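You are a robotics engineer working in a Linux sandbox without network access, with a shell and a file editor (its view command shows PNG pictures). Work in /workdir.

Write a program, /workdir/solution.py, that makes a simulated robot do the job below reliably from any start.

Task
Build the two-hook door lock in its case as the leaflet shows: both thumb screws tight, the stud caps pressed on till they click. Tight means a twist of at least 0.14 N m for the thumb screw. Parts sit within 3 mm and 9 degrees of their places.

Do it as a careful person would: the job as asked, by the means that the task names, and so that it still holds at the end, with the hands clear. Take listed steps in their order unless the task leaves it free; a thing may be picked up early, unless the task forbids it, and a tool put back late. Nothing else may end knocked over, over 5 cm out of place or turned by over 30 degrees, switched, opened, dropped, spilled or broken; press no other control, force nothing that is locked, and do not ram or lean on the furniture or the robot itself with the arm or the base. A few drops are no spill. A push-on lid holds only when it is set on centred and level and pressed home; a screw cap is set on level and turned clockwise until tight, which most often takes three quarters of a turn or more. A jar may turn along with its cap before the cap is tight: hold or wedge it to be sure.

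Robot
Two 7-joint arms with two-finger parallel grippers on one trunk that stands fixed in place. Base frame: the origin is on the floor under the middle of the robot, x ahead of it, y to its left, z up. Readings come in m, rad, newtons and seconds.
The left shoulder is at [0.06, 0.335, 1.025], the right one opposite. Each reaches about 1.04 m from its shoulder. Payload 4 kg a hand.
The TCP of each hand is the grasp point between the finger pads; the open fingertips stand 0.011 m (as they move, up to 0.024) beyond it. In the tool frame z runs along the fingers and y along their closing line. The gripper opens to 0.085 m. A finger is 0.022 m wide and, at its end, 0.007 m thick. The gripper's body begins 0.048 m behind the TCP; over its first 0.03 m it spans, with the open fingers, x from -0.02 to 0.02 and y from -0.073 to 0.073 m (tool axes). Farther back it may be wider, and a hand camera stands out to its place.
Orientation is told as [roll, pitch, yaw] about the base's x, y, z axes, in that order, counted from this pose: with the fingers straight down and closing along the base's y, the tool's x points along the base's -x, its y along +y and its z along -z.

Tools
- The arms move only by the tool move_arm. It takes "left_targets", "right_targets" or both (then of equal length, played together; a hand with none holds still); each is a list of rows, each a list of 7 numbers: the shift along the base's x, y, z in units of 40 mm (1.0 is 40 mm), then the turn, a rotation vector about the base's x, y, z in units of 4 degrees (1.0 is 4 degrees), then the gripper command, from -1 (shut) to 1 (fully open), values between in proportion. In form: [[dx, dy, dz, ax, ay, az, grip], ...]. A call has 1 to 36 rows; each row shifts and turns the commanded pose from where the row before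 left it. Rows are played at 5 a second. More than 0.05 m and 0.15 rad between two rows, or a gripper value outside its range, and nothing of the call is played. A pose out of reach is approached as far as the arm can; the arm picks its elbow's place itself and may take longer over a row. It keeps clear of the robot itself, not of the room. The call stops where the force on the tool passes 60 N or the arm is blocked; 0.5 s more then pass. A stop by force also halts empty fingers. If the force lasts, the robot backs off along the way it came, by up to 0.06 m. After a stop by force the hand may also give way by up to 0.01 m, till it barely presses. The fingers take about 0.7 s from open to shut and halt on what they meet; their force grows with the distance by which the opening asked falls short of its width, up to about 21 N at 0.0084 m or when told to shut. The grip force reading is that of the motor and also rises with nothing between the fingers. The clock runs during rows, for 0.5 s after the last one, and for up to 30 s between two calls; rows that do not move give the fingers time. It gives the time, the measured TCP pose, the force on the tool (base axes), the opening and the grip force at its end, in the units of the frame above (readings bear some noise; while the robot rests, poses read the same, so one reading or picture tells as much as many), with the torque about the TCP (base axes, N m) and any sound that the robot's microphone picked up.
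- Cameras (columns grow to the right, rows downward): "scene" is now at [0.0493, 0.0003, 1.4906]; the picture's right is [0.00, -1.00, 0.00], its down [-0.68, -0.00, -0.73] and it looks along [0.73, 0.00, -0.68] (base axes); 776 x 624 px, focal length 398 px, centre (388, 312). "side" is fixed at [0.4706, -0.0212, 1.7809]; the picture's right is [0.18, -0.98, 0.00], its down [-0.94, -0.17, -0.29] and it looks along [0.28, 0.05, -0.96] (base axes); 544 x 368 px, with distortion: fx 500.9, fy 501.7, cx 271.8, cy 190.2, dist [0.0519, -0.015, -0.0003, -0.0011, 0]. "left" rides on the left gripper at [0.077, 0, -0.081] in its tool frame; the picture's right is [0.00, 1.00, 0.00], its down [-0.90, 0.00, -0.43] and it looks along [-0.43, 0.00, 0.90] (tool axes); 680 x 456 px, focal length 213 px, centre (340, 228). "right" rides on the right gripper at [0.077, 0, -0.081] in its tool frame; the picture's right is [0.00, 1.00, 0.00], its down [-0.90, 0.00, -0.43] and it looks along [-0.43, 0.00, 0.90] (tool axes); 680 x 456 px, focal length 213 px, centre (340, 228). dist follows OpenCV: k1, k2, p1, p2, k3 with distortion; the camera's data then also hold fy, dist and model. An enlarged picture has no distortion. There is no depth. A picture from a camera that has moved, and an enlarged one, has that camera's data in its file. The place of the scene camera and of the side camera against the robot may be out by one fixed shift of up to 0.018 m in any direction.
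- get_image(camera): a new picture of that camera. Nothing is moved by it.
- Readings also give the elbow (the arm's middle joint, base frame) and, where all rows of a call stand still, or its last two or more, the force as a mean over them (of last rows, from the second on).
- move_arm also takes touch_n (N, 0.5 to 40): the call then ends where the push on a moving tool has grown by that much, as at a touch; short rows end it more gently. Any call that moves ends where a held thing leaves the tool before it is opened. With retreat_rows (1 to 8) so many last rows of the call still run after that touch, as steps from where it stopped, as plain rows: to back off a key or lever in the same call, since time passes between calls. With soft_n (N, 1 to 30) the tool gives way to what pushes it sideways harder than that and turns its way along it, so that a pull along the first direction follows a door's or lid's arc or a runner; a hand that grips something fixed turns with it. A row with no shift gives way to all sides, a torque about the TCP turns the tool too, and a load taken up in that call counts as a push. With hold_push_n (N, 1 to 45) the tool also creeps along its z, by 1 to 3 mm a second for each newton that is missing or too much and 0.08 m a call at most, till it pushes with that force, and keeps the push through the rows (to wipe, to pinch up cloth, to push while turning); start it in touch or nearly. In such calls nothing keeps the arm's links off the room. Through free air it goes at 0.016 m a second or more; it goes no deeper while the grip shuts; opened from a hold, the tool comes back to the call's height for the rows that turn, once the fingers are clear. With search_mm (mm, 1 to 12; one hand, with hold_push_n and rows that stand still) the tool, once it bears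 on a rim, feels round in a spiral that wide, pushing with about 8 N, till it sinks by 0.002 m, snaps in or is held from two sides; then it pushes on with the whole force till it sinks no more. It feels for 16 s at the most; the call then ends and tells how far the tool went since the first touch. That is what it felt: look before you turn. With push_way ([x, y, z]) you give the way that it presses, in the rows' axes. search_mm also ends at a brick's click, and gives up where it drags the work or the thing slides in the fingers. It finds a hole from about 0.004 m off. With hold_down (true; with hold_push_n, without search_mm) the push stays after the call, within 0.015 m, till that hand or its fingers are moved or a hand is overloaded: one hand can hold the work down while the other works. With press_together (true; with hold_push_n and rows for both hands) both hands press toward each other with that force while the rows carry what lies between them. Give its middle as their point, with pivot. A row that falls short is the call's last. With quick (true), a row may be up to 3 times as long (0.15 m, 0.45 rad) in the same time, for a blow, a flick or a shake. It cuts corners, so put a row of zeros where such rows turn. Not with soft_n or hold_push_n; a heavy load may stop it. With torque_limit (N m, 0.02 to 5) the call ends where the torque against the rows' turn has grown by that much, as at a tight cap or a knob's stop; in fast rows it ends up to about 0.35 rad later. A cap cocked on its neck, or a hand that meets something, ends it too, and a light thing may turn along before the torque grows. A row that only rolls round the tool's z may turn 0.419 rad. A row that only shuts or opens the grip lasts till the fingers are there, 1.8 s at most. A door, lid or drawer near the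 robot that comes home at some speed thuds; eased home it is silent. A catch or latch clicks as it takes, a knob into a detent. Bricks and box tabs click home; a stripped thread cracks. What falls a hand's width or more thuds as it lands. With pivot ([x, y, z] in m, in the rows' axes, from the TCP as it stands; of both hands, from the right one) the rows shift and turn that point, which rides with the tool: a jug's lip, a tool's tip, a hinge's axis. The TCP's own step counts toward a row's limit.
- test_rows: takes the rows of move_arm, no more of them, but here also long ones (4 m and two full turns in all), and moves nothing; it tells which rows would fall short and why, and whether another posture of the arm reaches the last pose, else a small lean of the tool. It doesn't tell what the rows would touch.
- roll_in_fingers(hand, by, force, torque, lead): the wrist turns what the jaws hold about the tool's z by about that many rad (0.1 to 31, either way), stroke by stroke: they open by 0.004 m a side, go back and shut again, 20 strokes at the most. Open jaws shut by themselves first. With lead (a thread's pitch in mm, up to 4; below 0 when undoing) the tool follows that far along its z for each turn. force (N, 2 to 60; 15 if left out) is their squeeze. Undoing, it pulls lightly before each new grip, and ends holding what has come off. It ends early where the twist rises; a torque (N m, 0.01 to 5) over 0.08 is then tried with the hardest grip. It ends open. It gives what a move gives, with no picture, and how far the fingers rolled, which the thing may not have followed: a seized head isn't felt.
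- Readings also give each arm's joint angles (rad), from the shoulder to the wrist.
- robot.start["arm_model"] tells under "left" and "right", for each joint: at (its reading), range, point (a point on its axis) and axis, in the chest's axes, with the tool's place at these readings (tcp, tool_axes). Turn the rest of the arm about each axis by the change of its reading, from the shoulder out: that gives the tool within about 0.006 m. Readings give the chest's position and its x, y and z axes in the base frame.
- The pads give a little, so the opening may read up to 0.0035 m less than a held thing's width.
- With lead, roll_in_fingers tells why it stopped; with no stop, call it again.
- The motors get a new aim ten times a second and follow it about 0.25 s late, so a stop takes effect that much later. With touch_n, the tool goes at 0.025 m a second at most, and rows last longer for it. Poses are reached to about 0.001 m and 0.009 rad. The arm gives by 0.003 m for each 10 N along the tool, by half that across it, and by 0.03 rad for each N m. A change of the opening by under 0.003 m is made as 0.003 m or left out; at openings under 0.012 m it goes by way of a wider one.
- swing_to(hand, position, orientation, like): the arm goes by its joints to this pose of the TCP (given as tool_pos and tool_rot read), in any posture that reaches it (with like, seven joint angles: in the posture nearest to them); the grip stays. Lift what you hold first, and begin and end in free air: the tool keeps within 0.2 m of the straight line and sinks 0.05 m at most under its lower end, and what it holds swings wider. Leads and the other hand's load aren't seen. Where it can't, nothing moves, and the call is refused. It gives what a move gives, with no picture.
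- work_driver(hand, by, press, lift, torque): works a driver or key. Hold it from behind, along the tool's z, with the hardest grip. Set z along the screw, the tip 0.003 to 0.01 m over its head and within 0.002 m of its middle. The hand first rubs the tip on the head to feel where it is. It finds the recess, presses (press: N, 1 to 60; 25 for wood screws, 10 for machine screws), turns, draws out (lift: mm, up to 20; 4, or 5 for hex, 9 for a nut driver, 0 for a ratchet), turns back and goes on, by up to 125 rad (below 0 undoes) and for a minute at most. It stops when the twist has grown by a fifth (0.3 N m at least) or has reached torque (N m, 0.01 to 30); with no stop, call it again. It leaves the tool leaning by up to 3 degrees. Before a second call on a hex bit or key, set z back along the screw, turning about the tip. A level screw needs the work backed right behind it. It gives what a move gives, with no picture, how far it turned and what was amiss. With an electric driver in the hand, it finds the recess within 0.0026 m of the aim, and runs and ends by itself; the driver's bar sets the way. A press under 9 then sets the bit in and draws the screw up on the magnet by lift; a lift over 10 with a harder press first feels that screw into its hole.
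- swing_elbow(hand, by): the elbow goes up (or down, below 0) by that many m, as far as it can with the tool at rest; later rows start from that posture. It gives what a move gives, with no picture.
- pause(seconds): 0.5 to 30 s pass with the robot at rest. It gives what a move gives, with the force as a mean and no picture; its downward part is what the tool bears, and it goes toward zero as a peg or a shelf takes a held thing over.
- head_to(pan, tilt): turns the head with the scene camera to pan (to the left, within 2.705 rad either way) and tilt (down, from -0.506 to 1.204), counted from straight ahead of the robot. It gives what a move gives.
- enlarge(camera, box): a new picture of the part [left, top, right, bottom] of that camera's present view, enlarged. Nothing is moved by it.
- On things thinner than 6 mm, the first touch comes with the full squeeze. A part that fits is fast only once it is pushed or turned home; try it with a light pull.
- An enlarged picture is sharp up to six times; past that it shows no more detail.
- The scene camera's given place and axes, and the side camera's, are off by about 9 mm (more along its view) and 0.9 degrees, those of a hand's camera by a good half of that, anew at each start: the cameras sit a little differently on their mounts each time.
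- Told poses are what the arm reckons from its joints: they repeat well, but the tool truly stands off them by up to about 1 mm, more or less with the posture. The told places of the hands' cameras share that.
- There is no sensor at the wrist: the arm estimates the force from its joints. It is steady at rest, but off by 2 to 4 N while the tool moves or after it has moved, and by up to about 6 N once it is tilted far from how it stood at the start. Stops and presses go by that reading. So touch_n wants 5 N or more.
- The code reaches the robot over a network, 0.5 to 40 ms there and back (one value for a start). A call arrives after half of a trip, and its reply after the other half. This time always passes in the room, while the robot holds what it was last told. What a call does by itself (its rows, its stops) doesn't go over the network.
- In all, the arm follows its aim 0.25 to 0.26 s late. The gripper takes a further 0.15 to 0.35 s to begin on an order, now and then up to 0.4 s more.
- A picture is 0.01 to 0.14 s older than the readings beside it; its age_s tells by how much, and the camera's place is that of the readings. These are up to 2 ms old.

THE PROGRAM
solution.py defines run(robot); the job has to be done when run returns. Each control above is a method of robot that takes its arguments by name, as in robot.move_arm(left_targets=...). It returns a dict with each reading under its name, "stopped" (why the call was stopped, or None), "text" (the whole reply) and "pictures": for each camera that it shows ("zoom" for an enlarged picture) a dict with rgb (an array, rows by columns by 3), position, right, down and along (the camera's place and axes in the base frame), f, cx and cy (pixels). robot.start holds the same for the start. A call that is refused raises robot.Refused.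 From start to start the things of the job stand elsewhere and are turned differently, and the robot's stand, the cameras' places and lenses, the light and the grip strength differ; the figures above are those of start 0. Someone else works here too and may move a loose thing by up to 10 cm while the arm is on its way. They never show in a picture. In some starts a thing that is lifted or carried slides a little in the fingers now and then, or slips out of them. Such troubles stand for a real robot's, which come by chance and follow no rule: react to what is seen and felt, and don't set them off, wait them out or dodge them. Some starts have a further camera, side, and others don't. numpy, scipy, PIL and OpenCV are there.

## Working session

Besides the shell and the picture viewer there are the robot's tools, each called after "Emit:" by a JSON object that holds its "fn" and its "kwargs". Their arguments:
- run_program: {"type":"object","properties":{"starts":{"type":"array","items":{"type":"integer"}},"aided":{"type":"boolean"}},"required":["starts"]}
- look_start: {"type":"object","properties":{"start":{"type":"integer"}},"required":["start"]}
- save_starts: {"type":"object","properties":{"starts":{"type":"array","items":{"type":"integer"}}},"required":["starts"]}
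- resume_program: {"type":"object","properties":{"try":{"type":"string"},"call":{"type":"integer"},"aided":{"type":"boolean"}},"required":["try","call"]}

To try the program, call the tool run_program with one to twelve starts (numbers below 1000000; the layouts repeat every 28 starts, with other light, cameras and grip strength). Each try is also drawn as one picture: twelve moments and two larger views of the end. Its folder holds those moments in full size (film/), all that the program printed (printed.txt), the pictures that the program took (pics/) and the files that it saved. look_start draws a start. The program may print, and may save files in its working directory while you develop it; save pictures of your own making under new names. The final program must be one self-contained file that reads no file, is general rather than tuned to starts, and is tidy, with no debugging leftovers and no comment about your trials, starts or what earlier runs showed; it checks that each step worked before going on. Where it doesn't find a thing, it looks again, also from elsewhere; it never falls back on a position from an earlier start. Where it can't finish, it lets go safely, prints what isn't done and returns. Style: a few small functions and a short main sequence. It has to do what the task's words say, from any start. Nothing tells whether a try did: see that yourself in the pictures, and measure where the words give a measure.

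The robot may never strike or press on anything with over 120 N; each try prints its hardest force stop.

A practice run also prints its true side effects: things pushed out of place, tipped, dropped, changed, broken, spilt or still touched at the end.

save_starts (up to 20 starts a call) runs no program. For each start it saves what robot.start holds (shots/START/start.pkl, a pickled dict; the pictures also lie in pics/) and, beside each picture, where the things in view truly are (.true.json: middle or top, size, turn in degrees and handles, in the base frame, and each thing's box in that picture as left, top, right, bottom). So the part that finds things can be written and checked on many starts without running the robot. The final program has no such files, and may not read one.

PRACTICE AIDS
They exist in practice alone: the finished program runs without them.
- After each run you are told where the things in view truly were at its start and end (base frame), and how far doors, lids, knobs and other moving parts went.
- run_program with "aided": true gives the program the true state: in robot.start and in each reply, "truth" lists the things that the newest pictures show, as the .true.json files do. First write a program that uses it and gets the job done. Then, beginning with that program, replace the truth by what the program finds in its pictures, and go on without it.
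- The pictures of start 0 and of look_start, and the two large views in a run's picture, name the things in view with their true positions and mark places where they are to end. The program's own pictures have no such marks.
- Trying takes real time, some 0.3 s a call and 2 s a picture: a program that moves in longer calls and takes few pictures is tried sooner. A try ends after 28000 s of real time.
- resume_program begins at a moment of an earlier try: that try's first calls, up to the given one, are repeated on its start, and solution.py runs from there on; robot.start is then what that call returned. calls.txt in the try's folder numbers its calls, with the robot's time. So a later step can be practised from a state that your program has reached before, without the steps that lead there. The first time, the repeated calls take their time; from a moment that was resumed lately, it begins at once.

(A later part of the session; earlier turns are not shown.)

```bash
cd /workdir && cat src/40_hand.py src/50_plan.py
```

```text
# ---------------------------------------------------------------- the hands

DOWN = np.diag([-1.0, 1.0, -1.0])
STILL = np.zeros(6)
PICTURE = np.array([680, 456])
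ROW_UNITS = np.array([40, 40, 40, 4, 4, 4])
UPPER_ARM, FOREARM, WRIST, REACH = 421.0, 314.4, 309.5, 727.0
HOVER, APPROACH, RELEASE = 55.0, 7.0, 4.0


class Trouble(Exception):
    """A step that did not work out."""


def tool_pose(x, y, z, yaw, pitch=0.0, roll=0.0):
    """The tool at a place, tipped from straight down about its own level axes and then yawed."""
    return pose((x, y, z), rot=turn((0, 0, yaw)) @ turn((roll, pitch, 0)) @ DOWN)


def raised(T, by):
    return pose((0, 0, by)) @ T


def tip_height(tool, opening):
    """How high over the table the pads' lowest corner is."""
    x, y, z, height = tool[2]
    return height + z * fingertip(opening) - abs(x) * PAD_WIDTH / 2 - abs(y) * (opening / 2 + PAD_THICKNESS) - TABLE


class Hand:
    """One arm with its gripper and camera."""

    def __init__(self, robot, side, sign):
        self.robot, self.side, self.sign = robot, side, sign
        self.shoulder = 1000 * np.array(robot.start["chest position"]) + (60, 335 * sign, 0)
        self.home = tool_pose(500, 450 * sign, 1000, 180)
        self.asked, self.level, self.load, self.heard = FULLY_OPEN, 0.0, None, ""
        self.read(robot.start)

    def read(self, reply):
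        rot = Rotation.from_euler("xyz", reply[self.side + "_tool_rot"]).as_matrix() @ DOWN
        self.tool = raised(pose(1000 * np.array(reply[self.side + "_tool_pos"]), rot=rot), self.level)
        self.opening, self.joints = 1000 * reply[self.side + "_opening"], np.degrees(reply[self.side + "_joint angles"])
        self.heard += str(reply.get("heard", ""))

    def call(self, control, **arguments):
        """Calls one of the robot's controls and takes in this hand's readings."""
        try:
            reply = getattr(self.robot, control)(**arguments)
        except self.robot.Refused as refusal:
            raise Trouble(f"{control} was refused: {refusal}") from refusal
        self.read(reply)
        if "left the tool" in (reply["stopped"] or ""):
            load, self.load, reply["stopped"] = self.load, None, None
            if load:
                raise Trouble(f"the {load.thing.kind.name} slipped out of the fingers")
        return reply

    def relevel(self, by):
        """Corrects the heights that the arm tells."""
        self.level, self.tool = self.level + by, raised(self.tool, by)

    def stance(self, T):
        """The arguments of tool_pose for T, with the yaw in the span that this wrist can turn through."""
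        lean = unit(T[:2, 2]) * arccos(-T[2, 2])
        tipping = np.array([lean[1], -lean[0], 0])
        yaw, outward = bearing(-(turn(-tipping) @ T[:3, 0])), bearing(T[:3, 3] - self.shoulder)
        roll, pitch, _ = turn((0, 0, -yaw)) @ tipping
        return np.r_[T[:3, 3], outward + self.sign * (self.sign * (yaw - outward) % 360), pitch, roll]

    def wrist_turn(self, T):
        return self.stance(T)[3] - bearing(T[:3, 3] - self.shoulder)

    def swing(self, place, wrist_turn):
        """Goes by its joints to a place, upright, where rows would drag the elbow out.

        With a load only the wrist turns; without, the elbow also comes back on top."""
        outward = bearing(place - self.shoulder)
        joints = np.array([-self.sign * outward, 45, 0, 70, 0, 65, 180 - self.sign * wrist_turn])
        if self.load:
            joints = np.r_[self.joints[:6], self.joints[6] - self.sign * (wrist_turn - self.wrist_turn(self.tool))]
        reply = self.call("swing_to", hand=self.side, position=((place - (0, 0, self.level)) / 1000).tolist(),
                          orientation=[0, 0, float(np.radians(outward + wrist_turn))],
                          like=np.radians(joints.clip(-174, 174)).tolist())
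        if reply["stopped"]:
            raise Trouble(f"the {self.side} arm was stopped")

    def strain(self, tools):
        """A cost for working at each of many poses, which is infinite where the arm can't."""
        along = tools[..., :3, 2]
        wrist = tools[..., :3, 3] - WRIST * along - self.shoulder
        span, outward = norm(wrist[..., :2], axis=-1), unit(wrist * (1, 1, 0))
        stretch = np.maximum(norm(wrist, axis=-1), np.hypot(span, wrist[..., 2] + HOVER))
        elbow = arccos((FOREARM ** 2 + stretch ** 2 - UPPER_ARM ** 2) / (2 * FOREARM * stretch))
        slope = (np.arctan2(wrist[..., 2] + HOVER, span) - np.radians(elbow))[..., None]
        forearm, under = np.cos(slope) * outward + np.sin(slope) * Z, np.sin(slope) * outward - np.cos(slope) * Z
        bend = np.sum(forearm * along, -1)
        twist = arccos(-np.sum(unit(forearm - bend[..., None] * along) * tools[..., :3, 0], -1))
        across = 335 - self.sign * np.stack([wrist[..., 1] + self.shoulder[1], tools[..., 1, 3]])
        tilt = arccos(-along[..., 2])
        cost = (np.maximum(stretch - 705, 0) / 12 + np.maximum(35 - twist, 0) / 8 + tilt / 20 + (tilt / 42) ** 2 +
                np.maximum(across.max(0) - 435, 0) / 60 + np.maximum(-across[0] - 130, 0) / 40)
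        possible = ((stretch < REACH) & (span > 330) & (bend > -0.36) & (bend < 0.97) & (np.sum(under * along, -1) > -0.1) &
                    (twist > 20) & (across.max(0) < 575) & (tilt < 62))
        return np.where(possible, cost, np.inf)

    def within_reach(self, T):
        wrist = apply(T, (0, 0, -WRIST)) - self.shoulder
        beyond = norm(wrist[:2]) - np.sqrt((REACH + 2) ** 2 - wrist[2] ** 2)
        return pose((*(-max(beyond, 0) * unit(wrist[:2])), 0)) @ T

    def steps(self, *goals, stride=38.0):
        """Short nudges that take the tool by way of the goals."""
        steps, here, start = [], self.tool, self.stance(self.tool)
        for end in map(self.stance, goals):
            count = int(np.ceil(max(norm((end - start)[:3]) / stride, norm((end - start)[3:]) / 7.5) - 0.01))
            for stance in np.linspace(start, end, count + 1)[1:]:
                there = self.within_reach(tool_pose(*stance))
                pieces = int(norm(offset(there, here)[:3]) / 48) + 1
                steps += [offset(there, here) / pieces] * pieces
                here, start = there, end
        return steps

    def play(self, steps, **options):
        """Plays nudges of the tool as rows, and tells whether they were stopped."""
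        rows = [[*map(float, step / ROW_UNITS), 2 * self.asked / FULLY_OPEN - 1] for step in steps]
        return any(self.call("move_arm", **{self.side + "_targets": rows[k:k + 36]}, **options)["stopped"]
                   for k in range(0, len(rows), 36))

    def move(self, *goals, stride=38.0):
        """Goes through free air by way of the goals and comes to rest."""
        for route in (goals, goals[-1:], goals[-1:]):
            if self.play(self.steps(*route, stride=stride) + [STILL] * 2):
                raise Trouble(f"the {self.side} arm was stopped")
            if np.all(np.abs(offset(self.tool, self.within_reach(goals[-1]))) < 4):
                return
        raise Trouble(f"the {self.side} hand did not get to where it was sent")

    def feel(self, down, stride=2.0):
        """Goes slowly down by up to some way, and tells whether something was touched."""
        count = int(abs(down) / stride) + 1
        return self.play([np.r_[-Z * down / count, 0, 0, 0]] * count, touch_n=6.0)

    def press(self, force):
        self.play([STILL] * 5, hold_push_n=force, push_way=[0, 0, -1])

    def trim(self, goal, within):
        """Settles on a goal nearby. The arm ignores very short steps, so it makes those as a step out and one back."""
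        least = np.array([2, 2, 2, 1.3, 1.3, 1.3])
        for _ in range(5):
            miss = offset(goal, self.tool)
            wrong = np.abs(miss) > within
            if not wrong.any():
                return
            change = wrong * (miss - 0.4 * np.clip(miss, -0.7, 0.7))
            out = np.where(np.abs(change) < least, -np.sign(change) * least, 0)
            if self.play([out, change - out, STILL, STILL]):
                raise Trouble(f"the {self.side} hand was stopped")

    def open_to(self, opening):
        self.asked = float(np.clip(opening, 0, FULLY_OPEN))
        self.play([STILL] * 3)

    def let_go(self):
        """Opens a grip a little and lifts off the work."""
        self.load = None
        if not self.asked:
            self.open_to(self.opening + RELEASE + 0.5)
        self.move(raised(self.tool, 45), stride=12)

    def picture(self, box=None):
        if box is None:
            return self.robot.get_image(camera=self.side)["pictures"][self.side]
        return self.robot.enlarge(camera=self.side, box=[int(v) for v in box])["pictures"]["zoom"]

    def gauge_camera(self):
        """Finds how the camera sits on the hand from where it shows the open fingers."""
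        self.move(tool_pose(650, 300 * self.sign, 920, 270 * self.sign))
        whole = self.picture()
        self.f, self.tint = whole["f"], tint_of(whole["rgb"])
        close = [self.picture(box) for box in ((140, 240, 310, 354), (370, 240, 540, 354), (255, 342, 425, 456))]
        told = pose(1000 * np.array(whole["position"]), rot=np.array([whole["right"], whole["down"], whole["along"]]).T)
        self.mount, here = inv(self.tool) @ told, np.eye(4)
        for pictures, shift in (([whole], 5.0), ([whole] + close, 1.5), (close, 1.0)):
            views = [View(p["rgb"].astype(np.float32), p["f"], (p["cx"] - 0.5, p["cy"] - 0.5), self.mount, here, KNUCKLES)
                     for p in pictures]
            found = fit(OPEN_FINGERS, here, freedom(here, [shift] * 3, [0.7] * 3), views)
            self.mount = inv(found.pose) @ self.mount
        if found.support < 0.35:
            raise Trouble(f"the {self.side} camera does not show its fingers")

    def view(self, boxes):
        """A view put together from rows of enlarged pictures."""
        pictures = [[self.picture(box) for box in row] for row in boxes]
        rgb = np.vstack([np.hstack([balanced(p["rgb"], self.tint) for p in row]) for row in pictures])
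        first = pictures[0][0]
        return View(rgb, first["f"], (first["cx"] - 0.5, first["cy"] - 0.5), self.tool @ self.mount, self.tool,
                    gripper_boxes(self.opening)[:7])

    def overlook(self):
        return self.view([[(u, v, u + 255, v + 171) for u in (85, 340)] for v in (0, 171)])

    def look(self, points, margin=8.0):
        """An enlarged view of the points, with a margin round them."""
        local = apply(inv(self.tool @ self.mount), points)
        depth = np.maximum(local[:, 2:], 20)
        pixels, rim = self.f * local[:, :2] / depth + PICTURE / 2, self.f * margin / depth
        low, high = np.clip([(pixels - rim).min(0), (pixels + rim).max(0)], 0, PICTURE)
        size = PICTURE * np.clip(((high - low) / PICTURE).max(), 0.2, 1)
        corner = np.clip((low + high - size) / 2, 0, PICTURE - size)
        return self.view([[np.round(np.r_[corner, corner + size])]])
# ---------------------------------------------------------------- choosing a hand, a grip and a way

NOTHING = np.zeros((0, 3))
DETOUR = 8.0
PLAIN = ("plunger", "detent", "guide", "lever")


@dataclass
class Hold:
    """A way to grip a part: the tool's pose in the part's frame with the fingers as deep as they need go."""
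    grip: Grip
    tool: np.ndarray
    patch: np.ndarray
    cost: float

    def backed(self, by):
        return self.tool @ pose((0, 0, -by))

    def looseness(self, back):
        """A cost for how little of the pads, and how far from the grip's middle, bears on the part."""
        x, _, z = apply(inv(self.backed(back)), self.patch).T
        bite = np.minimum(PAD_WIDTH / 2 - np.abs(x), fingertip(self.grip.width) - z)
        if bite.max() < 1.7:
            return np.inf
        return 10 / min(bite.max(), 7) + norm(self.patch[bite > 0, :2].mean(0) - self.grip.centre) / 6

    def clearance(self, T, points, spare, margin):
        """How far the tool must back off, with the part at T, to be clear of the table and the points."""
        tool, width = T @ self.tool, self.grip.width
        if tool[2, 2] > -0.45:
            return 99.0
        boxes = gripper_boxes(width, width + spare)
        lowest = np.where(tool[2, :3] > 0, boxes[:, 0], boxes[:, 1]) @ tool[2, :3] + tool[2, 3] - TABLE
        sunk = max(0.6 - lowest[:6].min(), 6 - lowest[6:].min()) / -tool[2, 2]
        crowded = overreach(tool, boxes, points, margin) + min(1.0, 0.1 * np.ptp(self.grip.heights))
        return np.clip(max(sunk, crowded), 0, 99)


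def overreach(tool, boxes, points, margin):
    """How far the tool must back off along its axis for its boxes, widened by a margin, to be clear of the points."""
    x, y, z = apply(inv(tool), points).T
    near = (np.abs(x) < 110) & (np.abs(y) < 80) & (z < 30)
    x, y, z = x[near], np.abs(y[near]), z[near]
    inside = [z[(x > low[0] - margin) & (x < high[0] + margin) & (y > low[1] - margin) & (y < high[1] + margin)] - high[2]
              for low, high in boxes if high[1] > 0]
    return -np.concatenate(inside + [[99.0]]).min()


def corner_grips(kind):
    """Grips on opposite corners of a plain small part, for where its faces can't be got at."""
    outline = kind.shape.solids[0].rings[1, :, :2]
    for across in range(0, 180, 15) if kind.name in PLAIN else ():
        frame = turn((0, 0, across))[:2, :2]
        ends = outline[[np.argmin(outline @ frame[:, 0]), np.argmax(outline @ frame[:, 0])]]
        width, skew = np.abs((ends[1] - ends[0]) @ frame)
        if across % 90 and skew < min(14, 0.45 * width):
            yield Grip(width, across, (-1, 1), (0, kind.shape.high[2] - skew / 3), 8 - skew / 2, ends.mean(0), 12)


@cache
def holds_of(kind):
    holds = []
    for grip in (*kind.grips, *corner_grips(kind)):
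        bearings = range(0, 360, ROUND) if grip.across is None else (grip.across, grip.across + 180)
        (u0, u1), (z0, z1) = grip.span, grip.heights
        for across, shift, tilt in itertools.product(bearings, {0, -grip.shift, grip.shift}, range(-180, 180, 10)):
            frame = pose((*grip.centre, 0), across - 90)
            patch = apply(frame, np.mgrid[u0:u1 + 0.1, :1, z0:z1 + 0.1:0.5].reshape(3, -1).T)
            pinch = tool_pose(0, 0, (z0 + min(z1, z0 + 14)) / 2, 0, tilt)
            hold = Hold(grip, frame @ pinch @ pose((shift, 0, 8 - fingertip(grip.width))), patch, grip.cost + abs(shift) / 30)
            if any((rest @ hold.tool)[2, 2] < -0.45 for rest in kind.rests):
                own = overreach(hold.tool, gripper_boxes(grip.width + 1.5, grip.width + APPROACH), kind.shape.skin, 0)
                hold.tool = hold.backed(max(0, own + 1))
                holds += [hold] * bool(hold.looseness(0) < np.inf)
    return holds


@dataclass
class Plan:
    """A hand, its hold, its tool's pose in the part's frame, and which of the goals the part is to go to."""
    hand: Hand
    hold: Hold
    tool: np.ndarray
    goal: int
    cost: float


def around(points, T, radius=230):
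    return points[norm(points[:, :2] - T[:2, 3], axis=1) < radius]


def best_plan(hands, thing, goals, extra, points):
    """The cheapest way to take a thing to one of the goals, each with an extra cost, or None."""
    start, goals = thing.pose, np.array(goals)
    holds = [hold for hold in holds_of(thing.kind) if (start @ hold.tool)[2, 2] < -0.45]
    tools = np.array([hold.tool for hold in holds]).reshape(-1, 4, 4)
    bounds = np.array([hand.strain(start @ tools) + hand.strain(goals[:, None] @ tools) for hand in hands])
    bounds += np.array([hold.cost for hold in holds]) + np.reshape(extra, (-1, 1))
    near_start, near_goal = around(points, start), cache(lambda g: around(points, goals[g]))
    at_start = cache(lambda h: holds[h].clearance(start, near_start, APPROACH, 1.5))
    at_goal = cache(lambda g, h: holds[h].clearance(goals[g], near_goal(g), RELEASE, 0.8))
    start_cost = cache(lambda h: holds[h].looseness(at_start(h)))
    best, limit = None, np.inf
    for k, g, h in zip(*np.unravel_index(np.argsort(bounds, None)[:6000], bounds.shape)):
        if not bounds[k, g, h] + 1.4 < limit:
            break
        if bounds[k, g, h] + start_cost(h) < limit:
            back = max(at_start(h), at_goal(g, h) - thing.kind.drop * (goals[g, 2, 3] > TABLE + 1))
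            cost = bounds[k, g, h] + holds[h].looseness(back)
            if cost < limit:
                best, limit = Plan(hands[k], holds[h], holds[h].backed(back), g, cost), cost
    return best


def hold_costs(hands, kind, places, points):
    """Half the cost of each hand and hold, for each of many places where a part lies the same way up."""
    holds, near = holds_of(kind), around(points, places[0])
    own = np.array([hold.cost + hold.looseness(hold.clearance(places[0], near, RELEASE, 0.8)) for hold in holds]) / 2
    usable = np.isfinite(own)
    tools = places[:, None] @ np.array([hold.tool for hold in holds])[usable]
    costs = np.full((len(places), len(hands), len(holds)), np.inf, np.float32)
    costs[:, :, usable] = own[usable] + np.stack([hand.strain(tools) for hand in hands], 1)
    return costs


def clear_spots(table, kind, rest, clouds):
    """Places on the table where a part may be set down among the clouds of points, and a cost for each."""
    step = 20 if kind.shape.radius > 60 else 30
    spots = np.array([pose((x, y, TABLE), yaw) for yaw in range(0, 360, 30)
                      for x in range(520, 790, step) for y in range(-440, 441, step)]) @ rest
    sample = kind.shape.skin[::len(kind.shape.skin) // 150 + 1]
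    room = table.room(clouds, sample @ spots[:, :3, :3].transpose(0, 2, 1) + spots[:, None, :3, 3]).min(1)
    return spots[room > 14], np.maximum(45 - room[room > 14], 0) / 5


def stopovers(hands, table, thing, clouds, goal, lock):
    """The best places to set a thing down on its way to a goal in the lock, and what each leaves to be paid.

    A part that has fallen over is stood upright first, which may take several stops."""
    kind = thing.kind
    groups = [clear_spots(table, kind, rest, clouds) for rest in kind.rests[:1 if thing.upright else None]]
    groups = [group for group in groups if len(group[0])]
    if not groups:
        raise Trouble(f"there is no room for the {kind.name}")
    spots, crowding = map(np.concatenate, zip(*groups))
    here = np.concatenate([hold_costs(hands, kind, places, NOTHING) for places, _ in groups])
    onward = (here + hold_costs(hands, kind, goal[None], lock)).min((1, 2)) + crowding
    onward[spots[:, 2, 2] < 0.999] = np.inf
    for _ in range(3):
        by_hold = (here + onward[:, None, None]).min(0)
        onward = np.minimum(onward, (here + by_hold).min((1, 2)) + crowding + DETOUR)
    whole = (here + hold_costs(hands, kind, thing.pose[None], np.concatenate(clouds))).min((1, 2)) + onward
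    best = np.argsort(whole + norm(spots[:, :2, 3] - thing.pose[:2, 3], axis=1) / 200)[:200]
    return spots[best], onward[best] + norm(spots[best, :2, 3] - thing.pose[:2, 3], axis=1) / 200


SITE = np.array([(x, y, 0) for x in np.linspace(-126, 126, 43) for y in np.linspace(-32, 36, 12)] +
                [(x, y, 0) for x in np.linspace(-66, 80, 25) for y in np.linspace(-53, -32, 5)])


def in_the_way(thing, site):
    """How far a thing is from where the lock will take up room with the case at a site."""
    return cdist(thing.skin[::len(thing.skin) // 60 + 1, :2], apply(site, SITE)[:, :2]).min()


def site_costs(hands, table, case, things):
    """Sites for the case, its present one first, with a cost for the reach and the clearing that each would take."""
    sites = np.array([case.pose] + [pose((x, y, TABLE), side * 90 + yaw) for side in BOTH for yaw in range(-30, 31, 10)
                                    for x in range(550, 720, 10) for y in range(-150, 151, 10)])
    points = SITE @ sites[:, :3, :3].transpose(0, 2, 1) + sites[:, None, :3, 3]
    room = table.room([thing.skin for thing in things if not thing.kind.grips], points).min(1)
    sites, points, room = (values[room > 8] for values in (sites, points, room))
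    costs = np.maximum(25 - room, 0) / 6 + np.maximum(70 - table.room([], points).min(1), 0) / 15
    costs += np.array([5.0 * (not np.allclose(site, case.pose)) for site in sites])
    for thing in things:
        if thing.kind.grips and thing is not case:
            gap = Table.CELL * ndimage.distance_transform_edt(~table.covered([thing.skin]))[table.cells(points)].min(1)
            costs += np.where(gap < 12, 20 if thing.kind.name == "screw" else 12, np.maximum(35 - gap, 0) / 8)
    for name, *seat in LEAFLET:
        seats = sites[:, :3, :3] @ seat + sites[:, :3, 3]
        spans = np.array([norm(seats[:, :2] - hand.shoulder[:2], axis=1) for hand in hands])
        costs += np.maximum(spans.min(0) - 690, 0) / (1 if name == "screw" else 6)
        for thing in (thing for thing in things if thing.kind.name == name):
            far = [max(norm(thing.middle[:2] - hand.shoulder[:2]) - 710, 0) / 25 for hand in hands]
            direct = (np.maximum(spans - 680, 0) / 10 + np.array(far)[:, None]).min(0)
            costs += np.minimum(direct, min(far) + 8) / thing.kind.count
    return sites, costs
```

```bash
cd /workdir && cat src/60_bench.py src/70_job.py
```

```text
# ---------------------------------------------------------------- looking at things and moving them

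OUTLOOKS = ((660, 110, 370), (620, 40, 300), (690, 190, 440))
TURNING_LANE = (580.0, 660.0)
# The likely shifts and turns of a held part in the tool's axes: gripped firmly, after a slide, after a long one.
SLIDES = (((0.7, 0.3, 0.2), (0.3, 0.3, 1)), ((3, 0.3, 3), (0.5, 6, 2)), ((6, 0.3, 6), (0.5, 15, 4)))


@dataclass
class Load:
    """A held thing, its pose in the tool's frame, and the width at which it is gripped."""
    thing: Thing
    held: np.ndarray
    width: float


def missing(things):
    return [kind for kind in KINDS.values() for _ in range(kind.count - sum(thing.kind is kind for thing in things))]


def other_rests(thing):
    """All the ways in which a thing might lie on the table where it is."""
    kind, middle = thing.kind, thing.middle
    return [pose((*middle[:2], TABLE), yaw) @ pose(apply(rest, kind.shape.middle) * (-1, -1, 0)) @ rest
            for rest in kind.rests for yaw in kind.yaws(rest, 20)]


def locate_in_hand(hand, doubt=0.08):
    """Finds how a held thing sits in the fingers; a slide is believed where it suits the picture better by doubt."""
    load = hand.load
    if abs(hand.opening - load.width) > 3:
        hand.load = Load(load.thing, load.held, hand.opening) if hand.opening > 2 else None
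        raise Trouble(f"the {load.thing.kind.name} slipped in the fingers")
    shape, guess = load.thing.kind.shape, hand.tool @ load.held
    view, pinch = hand.look(apply(guess, shape.corners)), hand.tool @ pose((0, 0, fingertip(load.width) - 5))
    fits = [fit(shape, guess, freedom(guess, shifts, turns, pinch), [view]) for shifts, turns in SLIDES]
    load.held = inv(hand.tool) @ fits[np.argmax([found.support - k * doubt for k, found in enumerate(fits)])].pose


class Bench:
    """The two hands, the table, the things on it that are known, and the site of the lock."""

    def __init__(self, robot):
        self.hands = [Hand(robot, "left", 1), Hand(robot, "right", -1)]
        self.things, self.table, self.site, self.surveys = [], None, None, 0

    @property
    def lock(self):
        return [thing for thing in self.things if thing.seat is not None]

    @property
    def loose(self):
        return [thing for thing in self.things if thing.seat is None]

    def whole_lock(self):
        """The lock as far as it is built, as one thing."""
        kind = Kind("lock", 1, "grey", 360)
        kind.shape = Assembly([(thing.kind.shape, inv(self.site) @ thing.pose) for thing in self.lock])
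        return Thing(kind, self.site)

    def note_lock_at(self, place, yaw):
        site = pose((*place[:2], TABLE), yaw)
        for thing in self.lock:
            thing.pose = site @ inv(self.site) @ thing.pose
        self.site = site

    def obstacles(self, but=None):
        return np.concatenate([thing.skin for thing in self.things if thing is not but] + [self.table.backdrop])

    def neighbours(self, thing):
        return [other.body for other in self.things if other is not thing and
                norm(other.middle - thing.middle) < other.kind.shape.radius + thing.kind.shape.radius + 20]

    def taken(self, but=None):
        """Clouds of points on the other things and on the lock's site."""
        site = [] if self.site is None else [apply(self.site, SITE)]
        return [thing.skin for thing in self.things if thing is not but] + site

    def use(self, hand):
        """Gets the other hand out of the way."""
        for other in self.hands:
            if other is not hand and norm(offset(other.tool, other.home)[:3]) > 20:
                self.travel(other, other.home)
        return hand

    def travel(self, hand, goal):
        """Takes a hand and its load over everything to a goal, turning well off the leaflet."""
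        change = hand.stance(goal) - hand.stance(hand.tool)
        if norm(change[:2]) < 8 and norm(change[3:]) < 5:
            return hand.move(raised(goal, max(0, -change[2])), goal)
        load = [apply(hand.load.held, hand.load.thing.kind.shape.corners)] if hand.load else []
        corners = np.concatenate([*load, *(list(itertools.product(*box.T)) for box in gripper_boxes(hand.opening))])
        ceiling = 12 + max([TABLE + 45] + [thing.corners[:, 2].max() for thing in self.things])

        def over(T, near=0.0, far=np.inf, spare=0.0):
            lift = max(0, ceiling + spare - apply(T, corners)[:, 2].min())
            return pose((np.clip(T[0, 3], near, far) - T[0, 3], 0, lift)) @ T

        near, far = TURNING_LANE
        if abs(hand.wrist_turn(goal) - hand.wrist_turn(hand.tool)) > 40:
            upright = over(tool_pose(*hand.stance(hand.tool)[:4]), near, far, 0 if hand.load else 40)
            hand.move(over(hand.tool), over(hand.tool, far=far), upright)
            hand.swing(hand.tool[:3, 3], hand.wrist_turn(goal))
        hand.move(over(hand.tool), over(hand.tool, far=far), over(goal, far=far), over(goal), goal)

    def scan_table(self):
        """Views of the whole table, from other places each time."""
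        x, *sides = OUTLOOKS[self.surveys % len(OUTLOOKS)]
        self.surveys, scans, tool = self.surveys + 1, [], tool_pose(0, 0, 0, 180, 15)
        for hand in self.hands:
            self.use(hand).asked = FULLY_OPEN
            hand.relevel(-hand.level)
            for y in sides:
                self.travel(hand, pose((x, y * hand.sign, TABLE + 360) - apply(tool, hand.mount[:3, 3])) @ tool)
                scans.append(Scan(hand.overlook()))
        return scans

    def survey(self, afresh=False):
        """Looks over the table till every thing is found, and takes a close look at those that have moved."""
        for k in range(len(OUTLOOKS)):
            scans, lock = self.scan_table(), self.lock
            if afresh and not k:
                self.things = lock
            whole = [self.whole_lock()] if lock else []
            known = [thing for thing in whole + self.loose if still_there(thing, scans, self.things)]
            wanted = [thing.kind for thing in whole if thing not in known] + missing(lock + known)
            found = find_things(scans, wanted, known) if wanted else []
            self.things = lock + [thing for thing in known + found if thing.kind.name in KINDS]
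            for thing in found:
                if thing.kind.name == "lock":
                    self.note_lock_at(thing.pose[:, 3], bearing(thing.pose[:, 0]))
            self.table = Table(scans, self.things)
            for thing in found:
                if known and thing.kind.grips:
                    self.locate(self.approach(thing, [thing.pose], [0], self.hands, 45).hand, thing, other_rests(thing))
            if len(found) == len(wanted):
                return

    def locate(self, hand, thing, rivals=()):
        """Finds a thing again from close by, near its pose or one of the rival poses. If it is not there it is forgotten."""
        shape, racked, others = thing.kind.shape, thing.kind.name in RACKED, self.neighbours(thing)
        view = hand.look(thing.corners, 20 if rivals else 12)

        def near(guess):
            turns = (2 * racked, 2 * racked, 1.5 if shape.radius > 60 and not rivals else 5)
            spread = freedom(guess, (2.5, 2.5, 3 if racked else 0.3), turns, pose(apply(guess, shape.middle)))
            return fit(shape, guess, spread, [view], others)

        yaws = range(0, 180, 15) if thing.kind.name == "cylinder" else (0,)
        found = best_fit(near(thing.pose @ pose(yaw=yaw)) for yaw in yaws)
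        rival = max(map(near, rivals), key=lambda found: found.evidence, default=found)
        found = rival if rival.evidence > 1.1 * max(found.evidence, 0) else found
        if found.support < 0.4:
            self.things.remove(thing)
            raise Trouble(f"the {thing.kind.name} is not where it was")
        thing.pose = found.pose

    def locate_lock(self, hand, seat, others=()):
        """Finds the lock again, and the hand's height over it, as they are at a seat."""
        lock, focus = self.whole_lock(), seat[:3, 3]
        view = hand.look(lock.corners, 5)
        for wide, least in ((1, 0.42), (3, 0.3)):
            found = fit(*lock.body, freedom(lock.pose, (2 * wide, 2 * wide, 1), (0.3, 0.3, wide)), [view], others)
            if found.support > least:
                there, yaw = apply(found.pose, focus), bearing(found.pose[:, 0])
                hand.relevel(TABLE + focus[2] - there[2])
                return self.note_lock_at(there - turn((0, 0, yaw)) @ focus, yaw)
        raise Trouble("the lock is not where it was")

    def approach(self, thing, goals, extra, hands, height):
        """Plans how to take a thing to one of the goals, and brings the open fingers to a height over their grasp."""
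        plan = best_plan(hands, thing, goals, extra, self.obstacles(thing))
        if plan is None:
            raise Trouble(f"no hand can take the {thing.kind.name} there")
        self.use(plan.hand).asked = min(FULLY_OPEN, plan.hold.grip.width + APPROACH)
        self.travel(plan.hand, raised(thing.pose @ plan.tool, height))
        return plan

    def reach_down(self, hand, grasp):
        """Lowers the open fingers to a grasp, and tells whether they got there.

        Where the table is near and within their reach they touch it first, which gives the true height."""
        hand.trim(raised(grasp, 10), (0.6, 0.6, 2, 0.6, 0.6, 0.8))
        gap = tip_height(grasp, hand.opening)
        if gap > 14 or overreach(raised(grasp, -gap), gripper_boxes(hand.opening), self.obstacles(), 0.5) > -2:
            return not hand.feel(hand.tool[2, 3] - grasp[2, 3], stride=3) or hand.tool[2, 3] < grasp[2, 3] + 1.5
        touched = hand.feel(tip_height(hand.tool, hand.opening) + 6)
        error = tip_height(hand.tool, hand.opening)
        if not touched or error > 2.5:
            return False
        hand.relevel(-error)
        return not hand.play([np.r_[Z * max(gap, 1), 0, 0, 0], STILL])

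    def grip(self, thing, plan):
        """Grips a thing from just over it and lifts it. A hold that fails is liked less from then on."""
        hand, grasp, width = plan.hand, thing.pose @ plan.tool, plan.hold.grip.width
        reached = self.reach_down(hand, grasp)
        self.things.remove(thing)
        if reached:
            hand.open_to(0)
        if abs(hand.opening - width) > 2.5:
            plan.hold.cost += 3
            raise Trouble(f"the fingers did not close on the {thing.kind.name}")
        hand.load = Load(thing, pose((inv(hand.tool) @ grasp)[:3, 3] * (1, 0, 1)) @ inv(plan.tool), width)
        hand.move(raised(hand.tool, 36), stride=12)

    def pick(self, thing, goals, extra):
        """Looks at a thing from close by and takes it up so that it can go to one of the goals."""
        hand = self.approach(thing, goals, extra, self.hands, 45).hand
        self.locate(hand, thing)
        plan = self.approach(thing, goals, extra, [hand], 10)
        self.grip(thing, plan)
        return plan

    def set_down(self, hand, spot):
        """Sets a held thing down on the table."""
        load = hand.load
        self.travel(hand, raised(spot, 45) @ inv(load.held))
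        locate_in_hand(hand)
        goal = spot @ inv(load.held)
        goal = raised(goal, max(0, -tip_height(goal, load.width)))
        hand.move(raised(goal, 12), stride=15)
        hand.feel(17)
        load.thing.pose = pose((*(hand.tool - goal)[:2, 3], 0)) @ spot
        if hand.tool[2, 3] > goal[2, 3] + 4:
            self.table.top[self.table.cells(load.thing.skin)] = False
            raise Trouble(f"something is in the way of the {load.thing.kind.name}")
        self.things.append(load.thing)
        hand.let_go()

    def shift(self, thing, spots, extra):
        """Takes a thing to one of some spots on the table."""
        plan = self.pick(thing, spots, extra)
        self.set_down(plan.hand, spots[plan.goal])

    def stopovers(self, thing, goal):
        lock = np.concatenate([other.skin for other in self.lock] + [self.table.backdrop])
        return stopovers(self.hands, self.table, thing, self.taken(thing), goal, lock)

    def free_hands(self):
        """Sets down what a hand still holds, to be found anew, and lifts the hands off the work."""
        for hand in self.hands:
            if hand.load:
                kind, grasp = hand.load.thing.kind, inv(hand.load.held)
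                groups = [clear_spots(self.table, kind, rest, self.taken()) for rest in kind.rests]
                spots, costs = map(np.concatenate, zip(*groups))
                costs += hand.strain(spots @ grasp) + norm(spots[:, :2, 3] - hand.tool[:2, 3], axis=1) / 100
                if not np.isfinite(costs).any():
                    raise Trouble(f"there is no room for the {kind.name}")
                self.set_down(hand, spots[costs.argmin()])
                self.things.pop()
            elif hand.tool[2, 3] < TABLE + 100:
                hand.let_go()
# ---------------------------------------------------------------- the job

TRIES = 6
TIGHT_NM = 0.22
# Where a part is aimed at each try, off its seat along the tool's x and y.
AIMS = ((0, 0, 0), (0, 0, 0), (1, 0, 0), (-1, 0, 0), (0, 1, 0), (0, -1, 0))


def get_ready(bench):
    """Brings the arms into their working posture and gauges their cameras."""
    for hand in bench.hands:
        hand.swing(hand.home[:3, 3], hand.wrist_turn(hand.home))
    for hand in bench.hands:
        bench.use(hand).gauge_camera()


def named(things, name):
    found = [thing for thing in things if thing.kind.name == name]
    if not found:
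        raise Trouble(f"the {name} was not found")
    return found


def set_up_case(bench):
    """Puts the case where both hands reach it well, after clearing that place."""
    case, = named(bench.things, "case")
    sites, costs = site_costs(bench.hands, bench.table, case, bench.things)
    bench.site = sites[costs.argmin()]
    for thing in bench.loose:
        if thing is not case and thing.kind.grips and in_the_way(thing, bench.site) < 10:
            seat = next(pose(seat) for name, *seat in LEAFLET if name == thing.kind.name)
            bench.shift(thing, *bench.stopovers(thing, bench.site @ seat))
    if not np.allclose(bench.site, case.pose):
        bench.shift(case, [bench.site], [0])
    bench.site, case.seat = case.pose, np.eye(4)


def place_of(bench, kind, seat):
    """Where a seat is now, going by the part that it mates with."""
    mate, = named(bench.lock, MATES.get(kind.name, "case"))
    place = pose(mate.pose[:3, 3], bearing(mate.pose[:, 0])) @ inv(mate.seat) @ seat
    return raised(place, TABLE + seat[2, 3] - place[2, 3])


def fetch(bench, kind, goals):
    """Takes up a part for one of the goals, first standing it up or moving it where that makes for a better way."""
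    def direct_cost(thing):
        plan = thing.upright and best_plan(bench.hands, thing, goals, [0] * len(goals), bench.obstacles(thing))
        return plan.cost if plan else np.inf

    thing = min(named(bench.loose, kind.name), key=direct_cost)
    for _ in range(4):
        direct = direct_cost(thing)
        if direct < 12:
            break
        spots, extra = bench.stopovers(thing, goals[0])
        detour = best_plan(bench.hands, thing, spots, extra, bench.obstacles(thing))
        if detour is None or detour.cost + DETOUR / 2 > direct:
            break
        bench.shift(thing, spots, extra)
    return thing, bench.pick(thing, goals, [0] * len(goals))


def press_home(hand, goal):
    """Presses on a held part that has met something, and tells whether it is in its seat. A cap has to click."""
    if hand.load.thing.kind.name != "cap":
        if hand.tool[2, 3] > goal[2, 3] + 0.7:
            hand.press(12)
        return hand.tool[2, 3] < goal[2, 3] + 1.9
    for force in (32, 42):
        if "snap" not in hand.heard and hand.tool[2, 3] < goal[2, 3] + 6:
            hand.press(force)
    return "snap" in hand.heard


def insert(bench, hand, seat):
    """Lowers a held part into its seat and lets go of it."""
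    load, kind = hand.load, hand.load.thing.kind
    for k, aim in enumerate(AIMS):
        bench.travel(hand, raised(place_of(bench, kind, seat), kind.entry + 25) @ inv(load.held))
        locate_in_hand(hand, 0.02 if k == 1 else 0.08)
        bench.locate_lock(hand, seat, [(kind.shape, hand.tool @ load.held)])
        goal = place_of(bench, kind, seat) @ inv(load.held) @ pose(aim)
        hand.move(raised(goal, kind.entry + 4), stride=12)
        hand.trim(raised(goal, kind.entry + 4), (0.3, 0.3, 2, 0.4, 0.4, 0.2 if kind.shape.radius > 60 else 0.6))
        hand.heard = ""
        hand.feel(kind.entry + 8)
        if press_home(hand, goal):
            return hand.let_go()
        hand.move(raised(hand.tool, kind.entry + 12), stride=12)
    raise Trouble(f"the {kind.name} does not go in")


def inspect(bench, hand, thing, seat, depth=1.0):
    """Looks at a part in the lock, and gives its fit as it is and its pose if it is level and at its seat's height."""
    thing.pose = place_of(bench, thing.kind, seat)
    bench.locate_lock(hand, seat, [thing.body] * (thing.seat is None))
    thing.pose = place_of(bench, thing.kind, seat)
    view, others = hand.look(thing.corners), bench.neighbours(thing)
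    free = fit(*thing.body, freedom(thing.pose, (1, 1, depth), (1, 1, 2)), [view], others)
    return free, fit(*thing.body, freedom(thing.pose, (1, 1, 0), (0, 0, 2)), [view], others).pose


def fit_part(bench, name, *seat):
    """Puts a part into its seat and sees that it sits there."""
    kind = KINDS[name]
    seats = [pose(seat, yaw) for yaw in range(0, 360, kind.period)]
    thing, plan = fetch(bench, kind, [place_of(bench, kind, seat) for seat in seats])
    hand, seat = plan.hand, seats[plan.goal]
    for again, least in ((False, 0.4), (True, 0.2), (True, 0.2)):
        if again:
            bench.travel(hand, raised(thing.pose @ plan.tool, 10))
            bench.grip(thing, plan)
        insert(bench, hand, seat)
        bench.things.append(thing)
        found, level = inspect(bench, hand, thing, seat)
        miss = offset(found.pose, thing.pose)
        if found.support > least and norm(miss[:2]) < 2.5 and abs(miss[2]) < 2.2 and norm(miss[3:]) < 6:
            thing.pose, thing.seat = level, seat
            return
        if found.support > 0.4:
            thing.pose = found.pose
    raise Trouble(f"the {name} does not sit right")


def turn_till_tight(hand):
    """Rolls a gripped screw in till the twist has twice come up to the torque, the second time at once."""
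    stopped = False
    for _ in range(7):
        reply = hand.call("roll_in_fingers", hand=hand.side, by=1.5 if stopped else 31, torque=TIGHT_NM, lead=1.0)
        stopped, before = "torque asked for" in (reply["stopped"] or ""), stopped
        if stopped and before:
            return True
    return False


def tighten(bench, screw):
    """Grips a screw's head from straight above, turns it tight and sees that it has gone home."""
    head = screw.kind.grips[0]
    grasps = np.array([tool_pose(0, 0, head.heights[0] + 4 + fingertip(head.width), yaw) for yaw in range(0, 360, ROUND)])
    costs = np.array([hand.strain(screw.pose @ grasps) for hand in bench.hands])
    k, g = np.unravel_index(costs.argmin(), costs.shape)
    hand, grasp = bench.use(bench.hands[k]), grasps[g]
    hand.asked = head.width + APPROACH
    bench.travel(hand, raised(screw.pose @ grasp, 45))
    bench.locate_lock(hand, screw.seat)
    goal = screw.pose @ grasp
    hand.move(raised(goal, 10), stride=12)
    if not bench.reach_down(hand, goal):
        raise Trouble("the fingers met something over the screw")
    hand.open_to(0)
    hand.press(6)
    tight = turn_till_tight(hand)
    hand.let_go()
    screw.seat = raised(screw.seat, TIGHT_SCREW_HEIGHT - screw.seat[2, 3])
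    found, _ = inspect(bench, hand, screw, screw.seat, depth=2.0)
    short = found.pose[2, 3] - screw.pose[2, 3]
    if not tight or short > 2:
        screw.pose = raised(screw.pose, max(0, short))
        raise Trouble("the screw is not tight")


def tighten_screws(bench):
    for screw in named(bench.lock, "screw")[::-1]:
        tighten(bench, screw)


def withdraw(bench):
    bench.free_hands()
    bench.use(None)


def persist(bench, step, *arguments):
    """Does a step, with a new look at the table after each failure, and tells whether it got done.

    Half way through the tries it no longer trusts what it took the loose things for."""
    for attempt in range(TRIES):
        try:
            if attempt and bench.table:
                bench.free_hands()
                bench.survey(afresh=attempt == TRIES // 2)
            step(bench, *arguments)
            return True
        except Trouble as trouble:
            print(f"Trouble: {trouble}.")
    return False


def run(robot):
    bench = Bench(robot)
    steps = [("ready the hands", get_ready), ("find the parts", Bench.survey), ("set the case ready", set_up_case),
             *((f"fit the {part[0]}", fit_part, *part) for part in INSIDE), ("tighten the screws", tighten_screws),
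             *((f"fit the {part[0]}", fit_part, *part) for part in OUTSIDE)]
    while steps and persist(bench, *steps[0][1:]):
        steps.pop(0)
    persist(bench, withdraw)
    print("Not done: " + ", ".join(step[0] for step in steps) + "." if steps else "The lock is built.")
```

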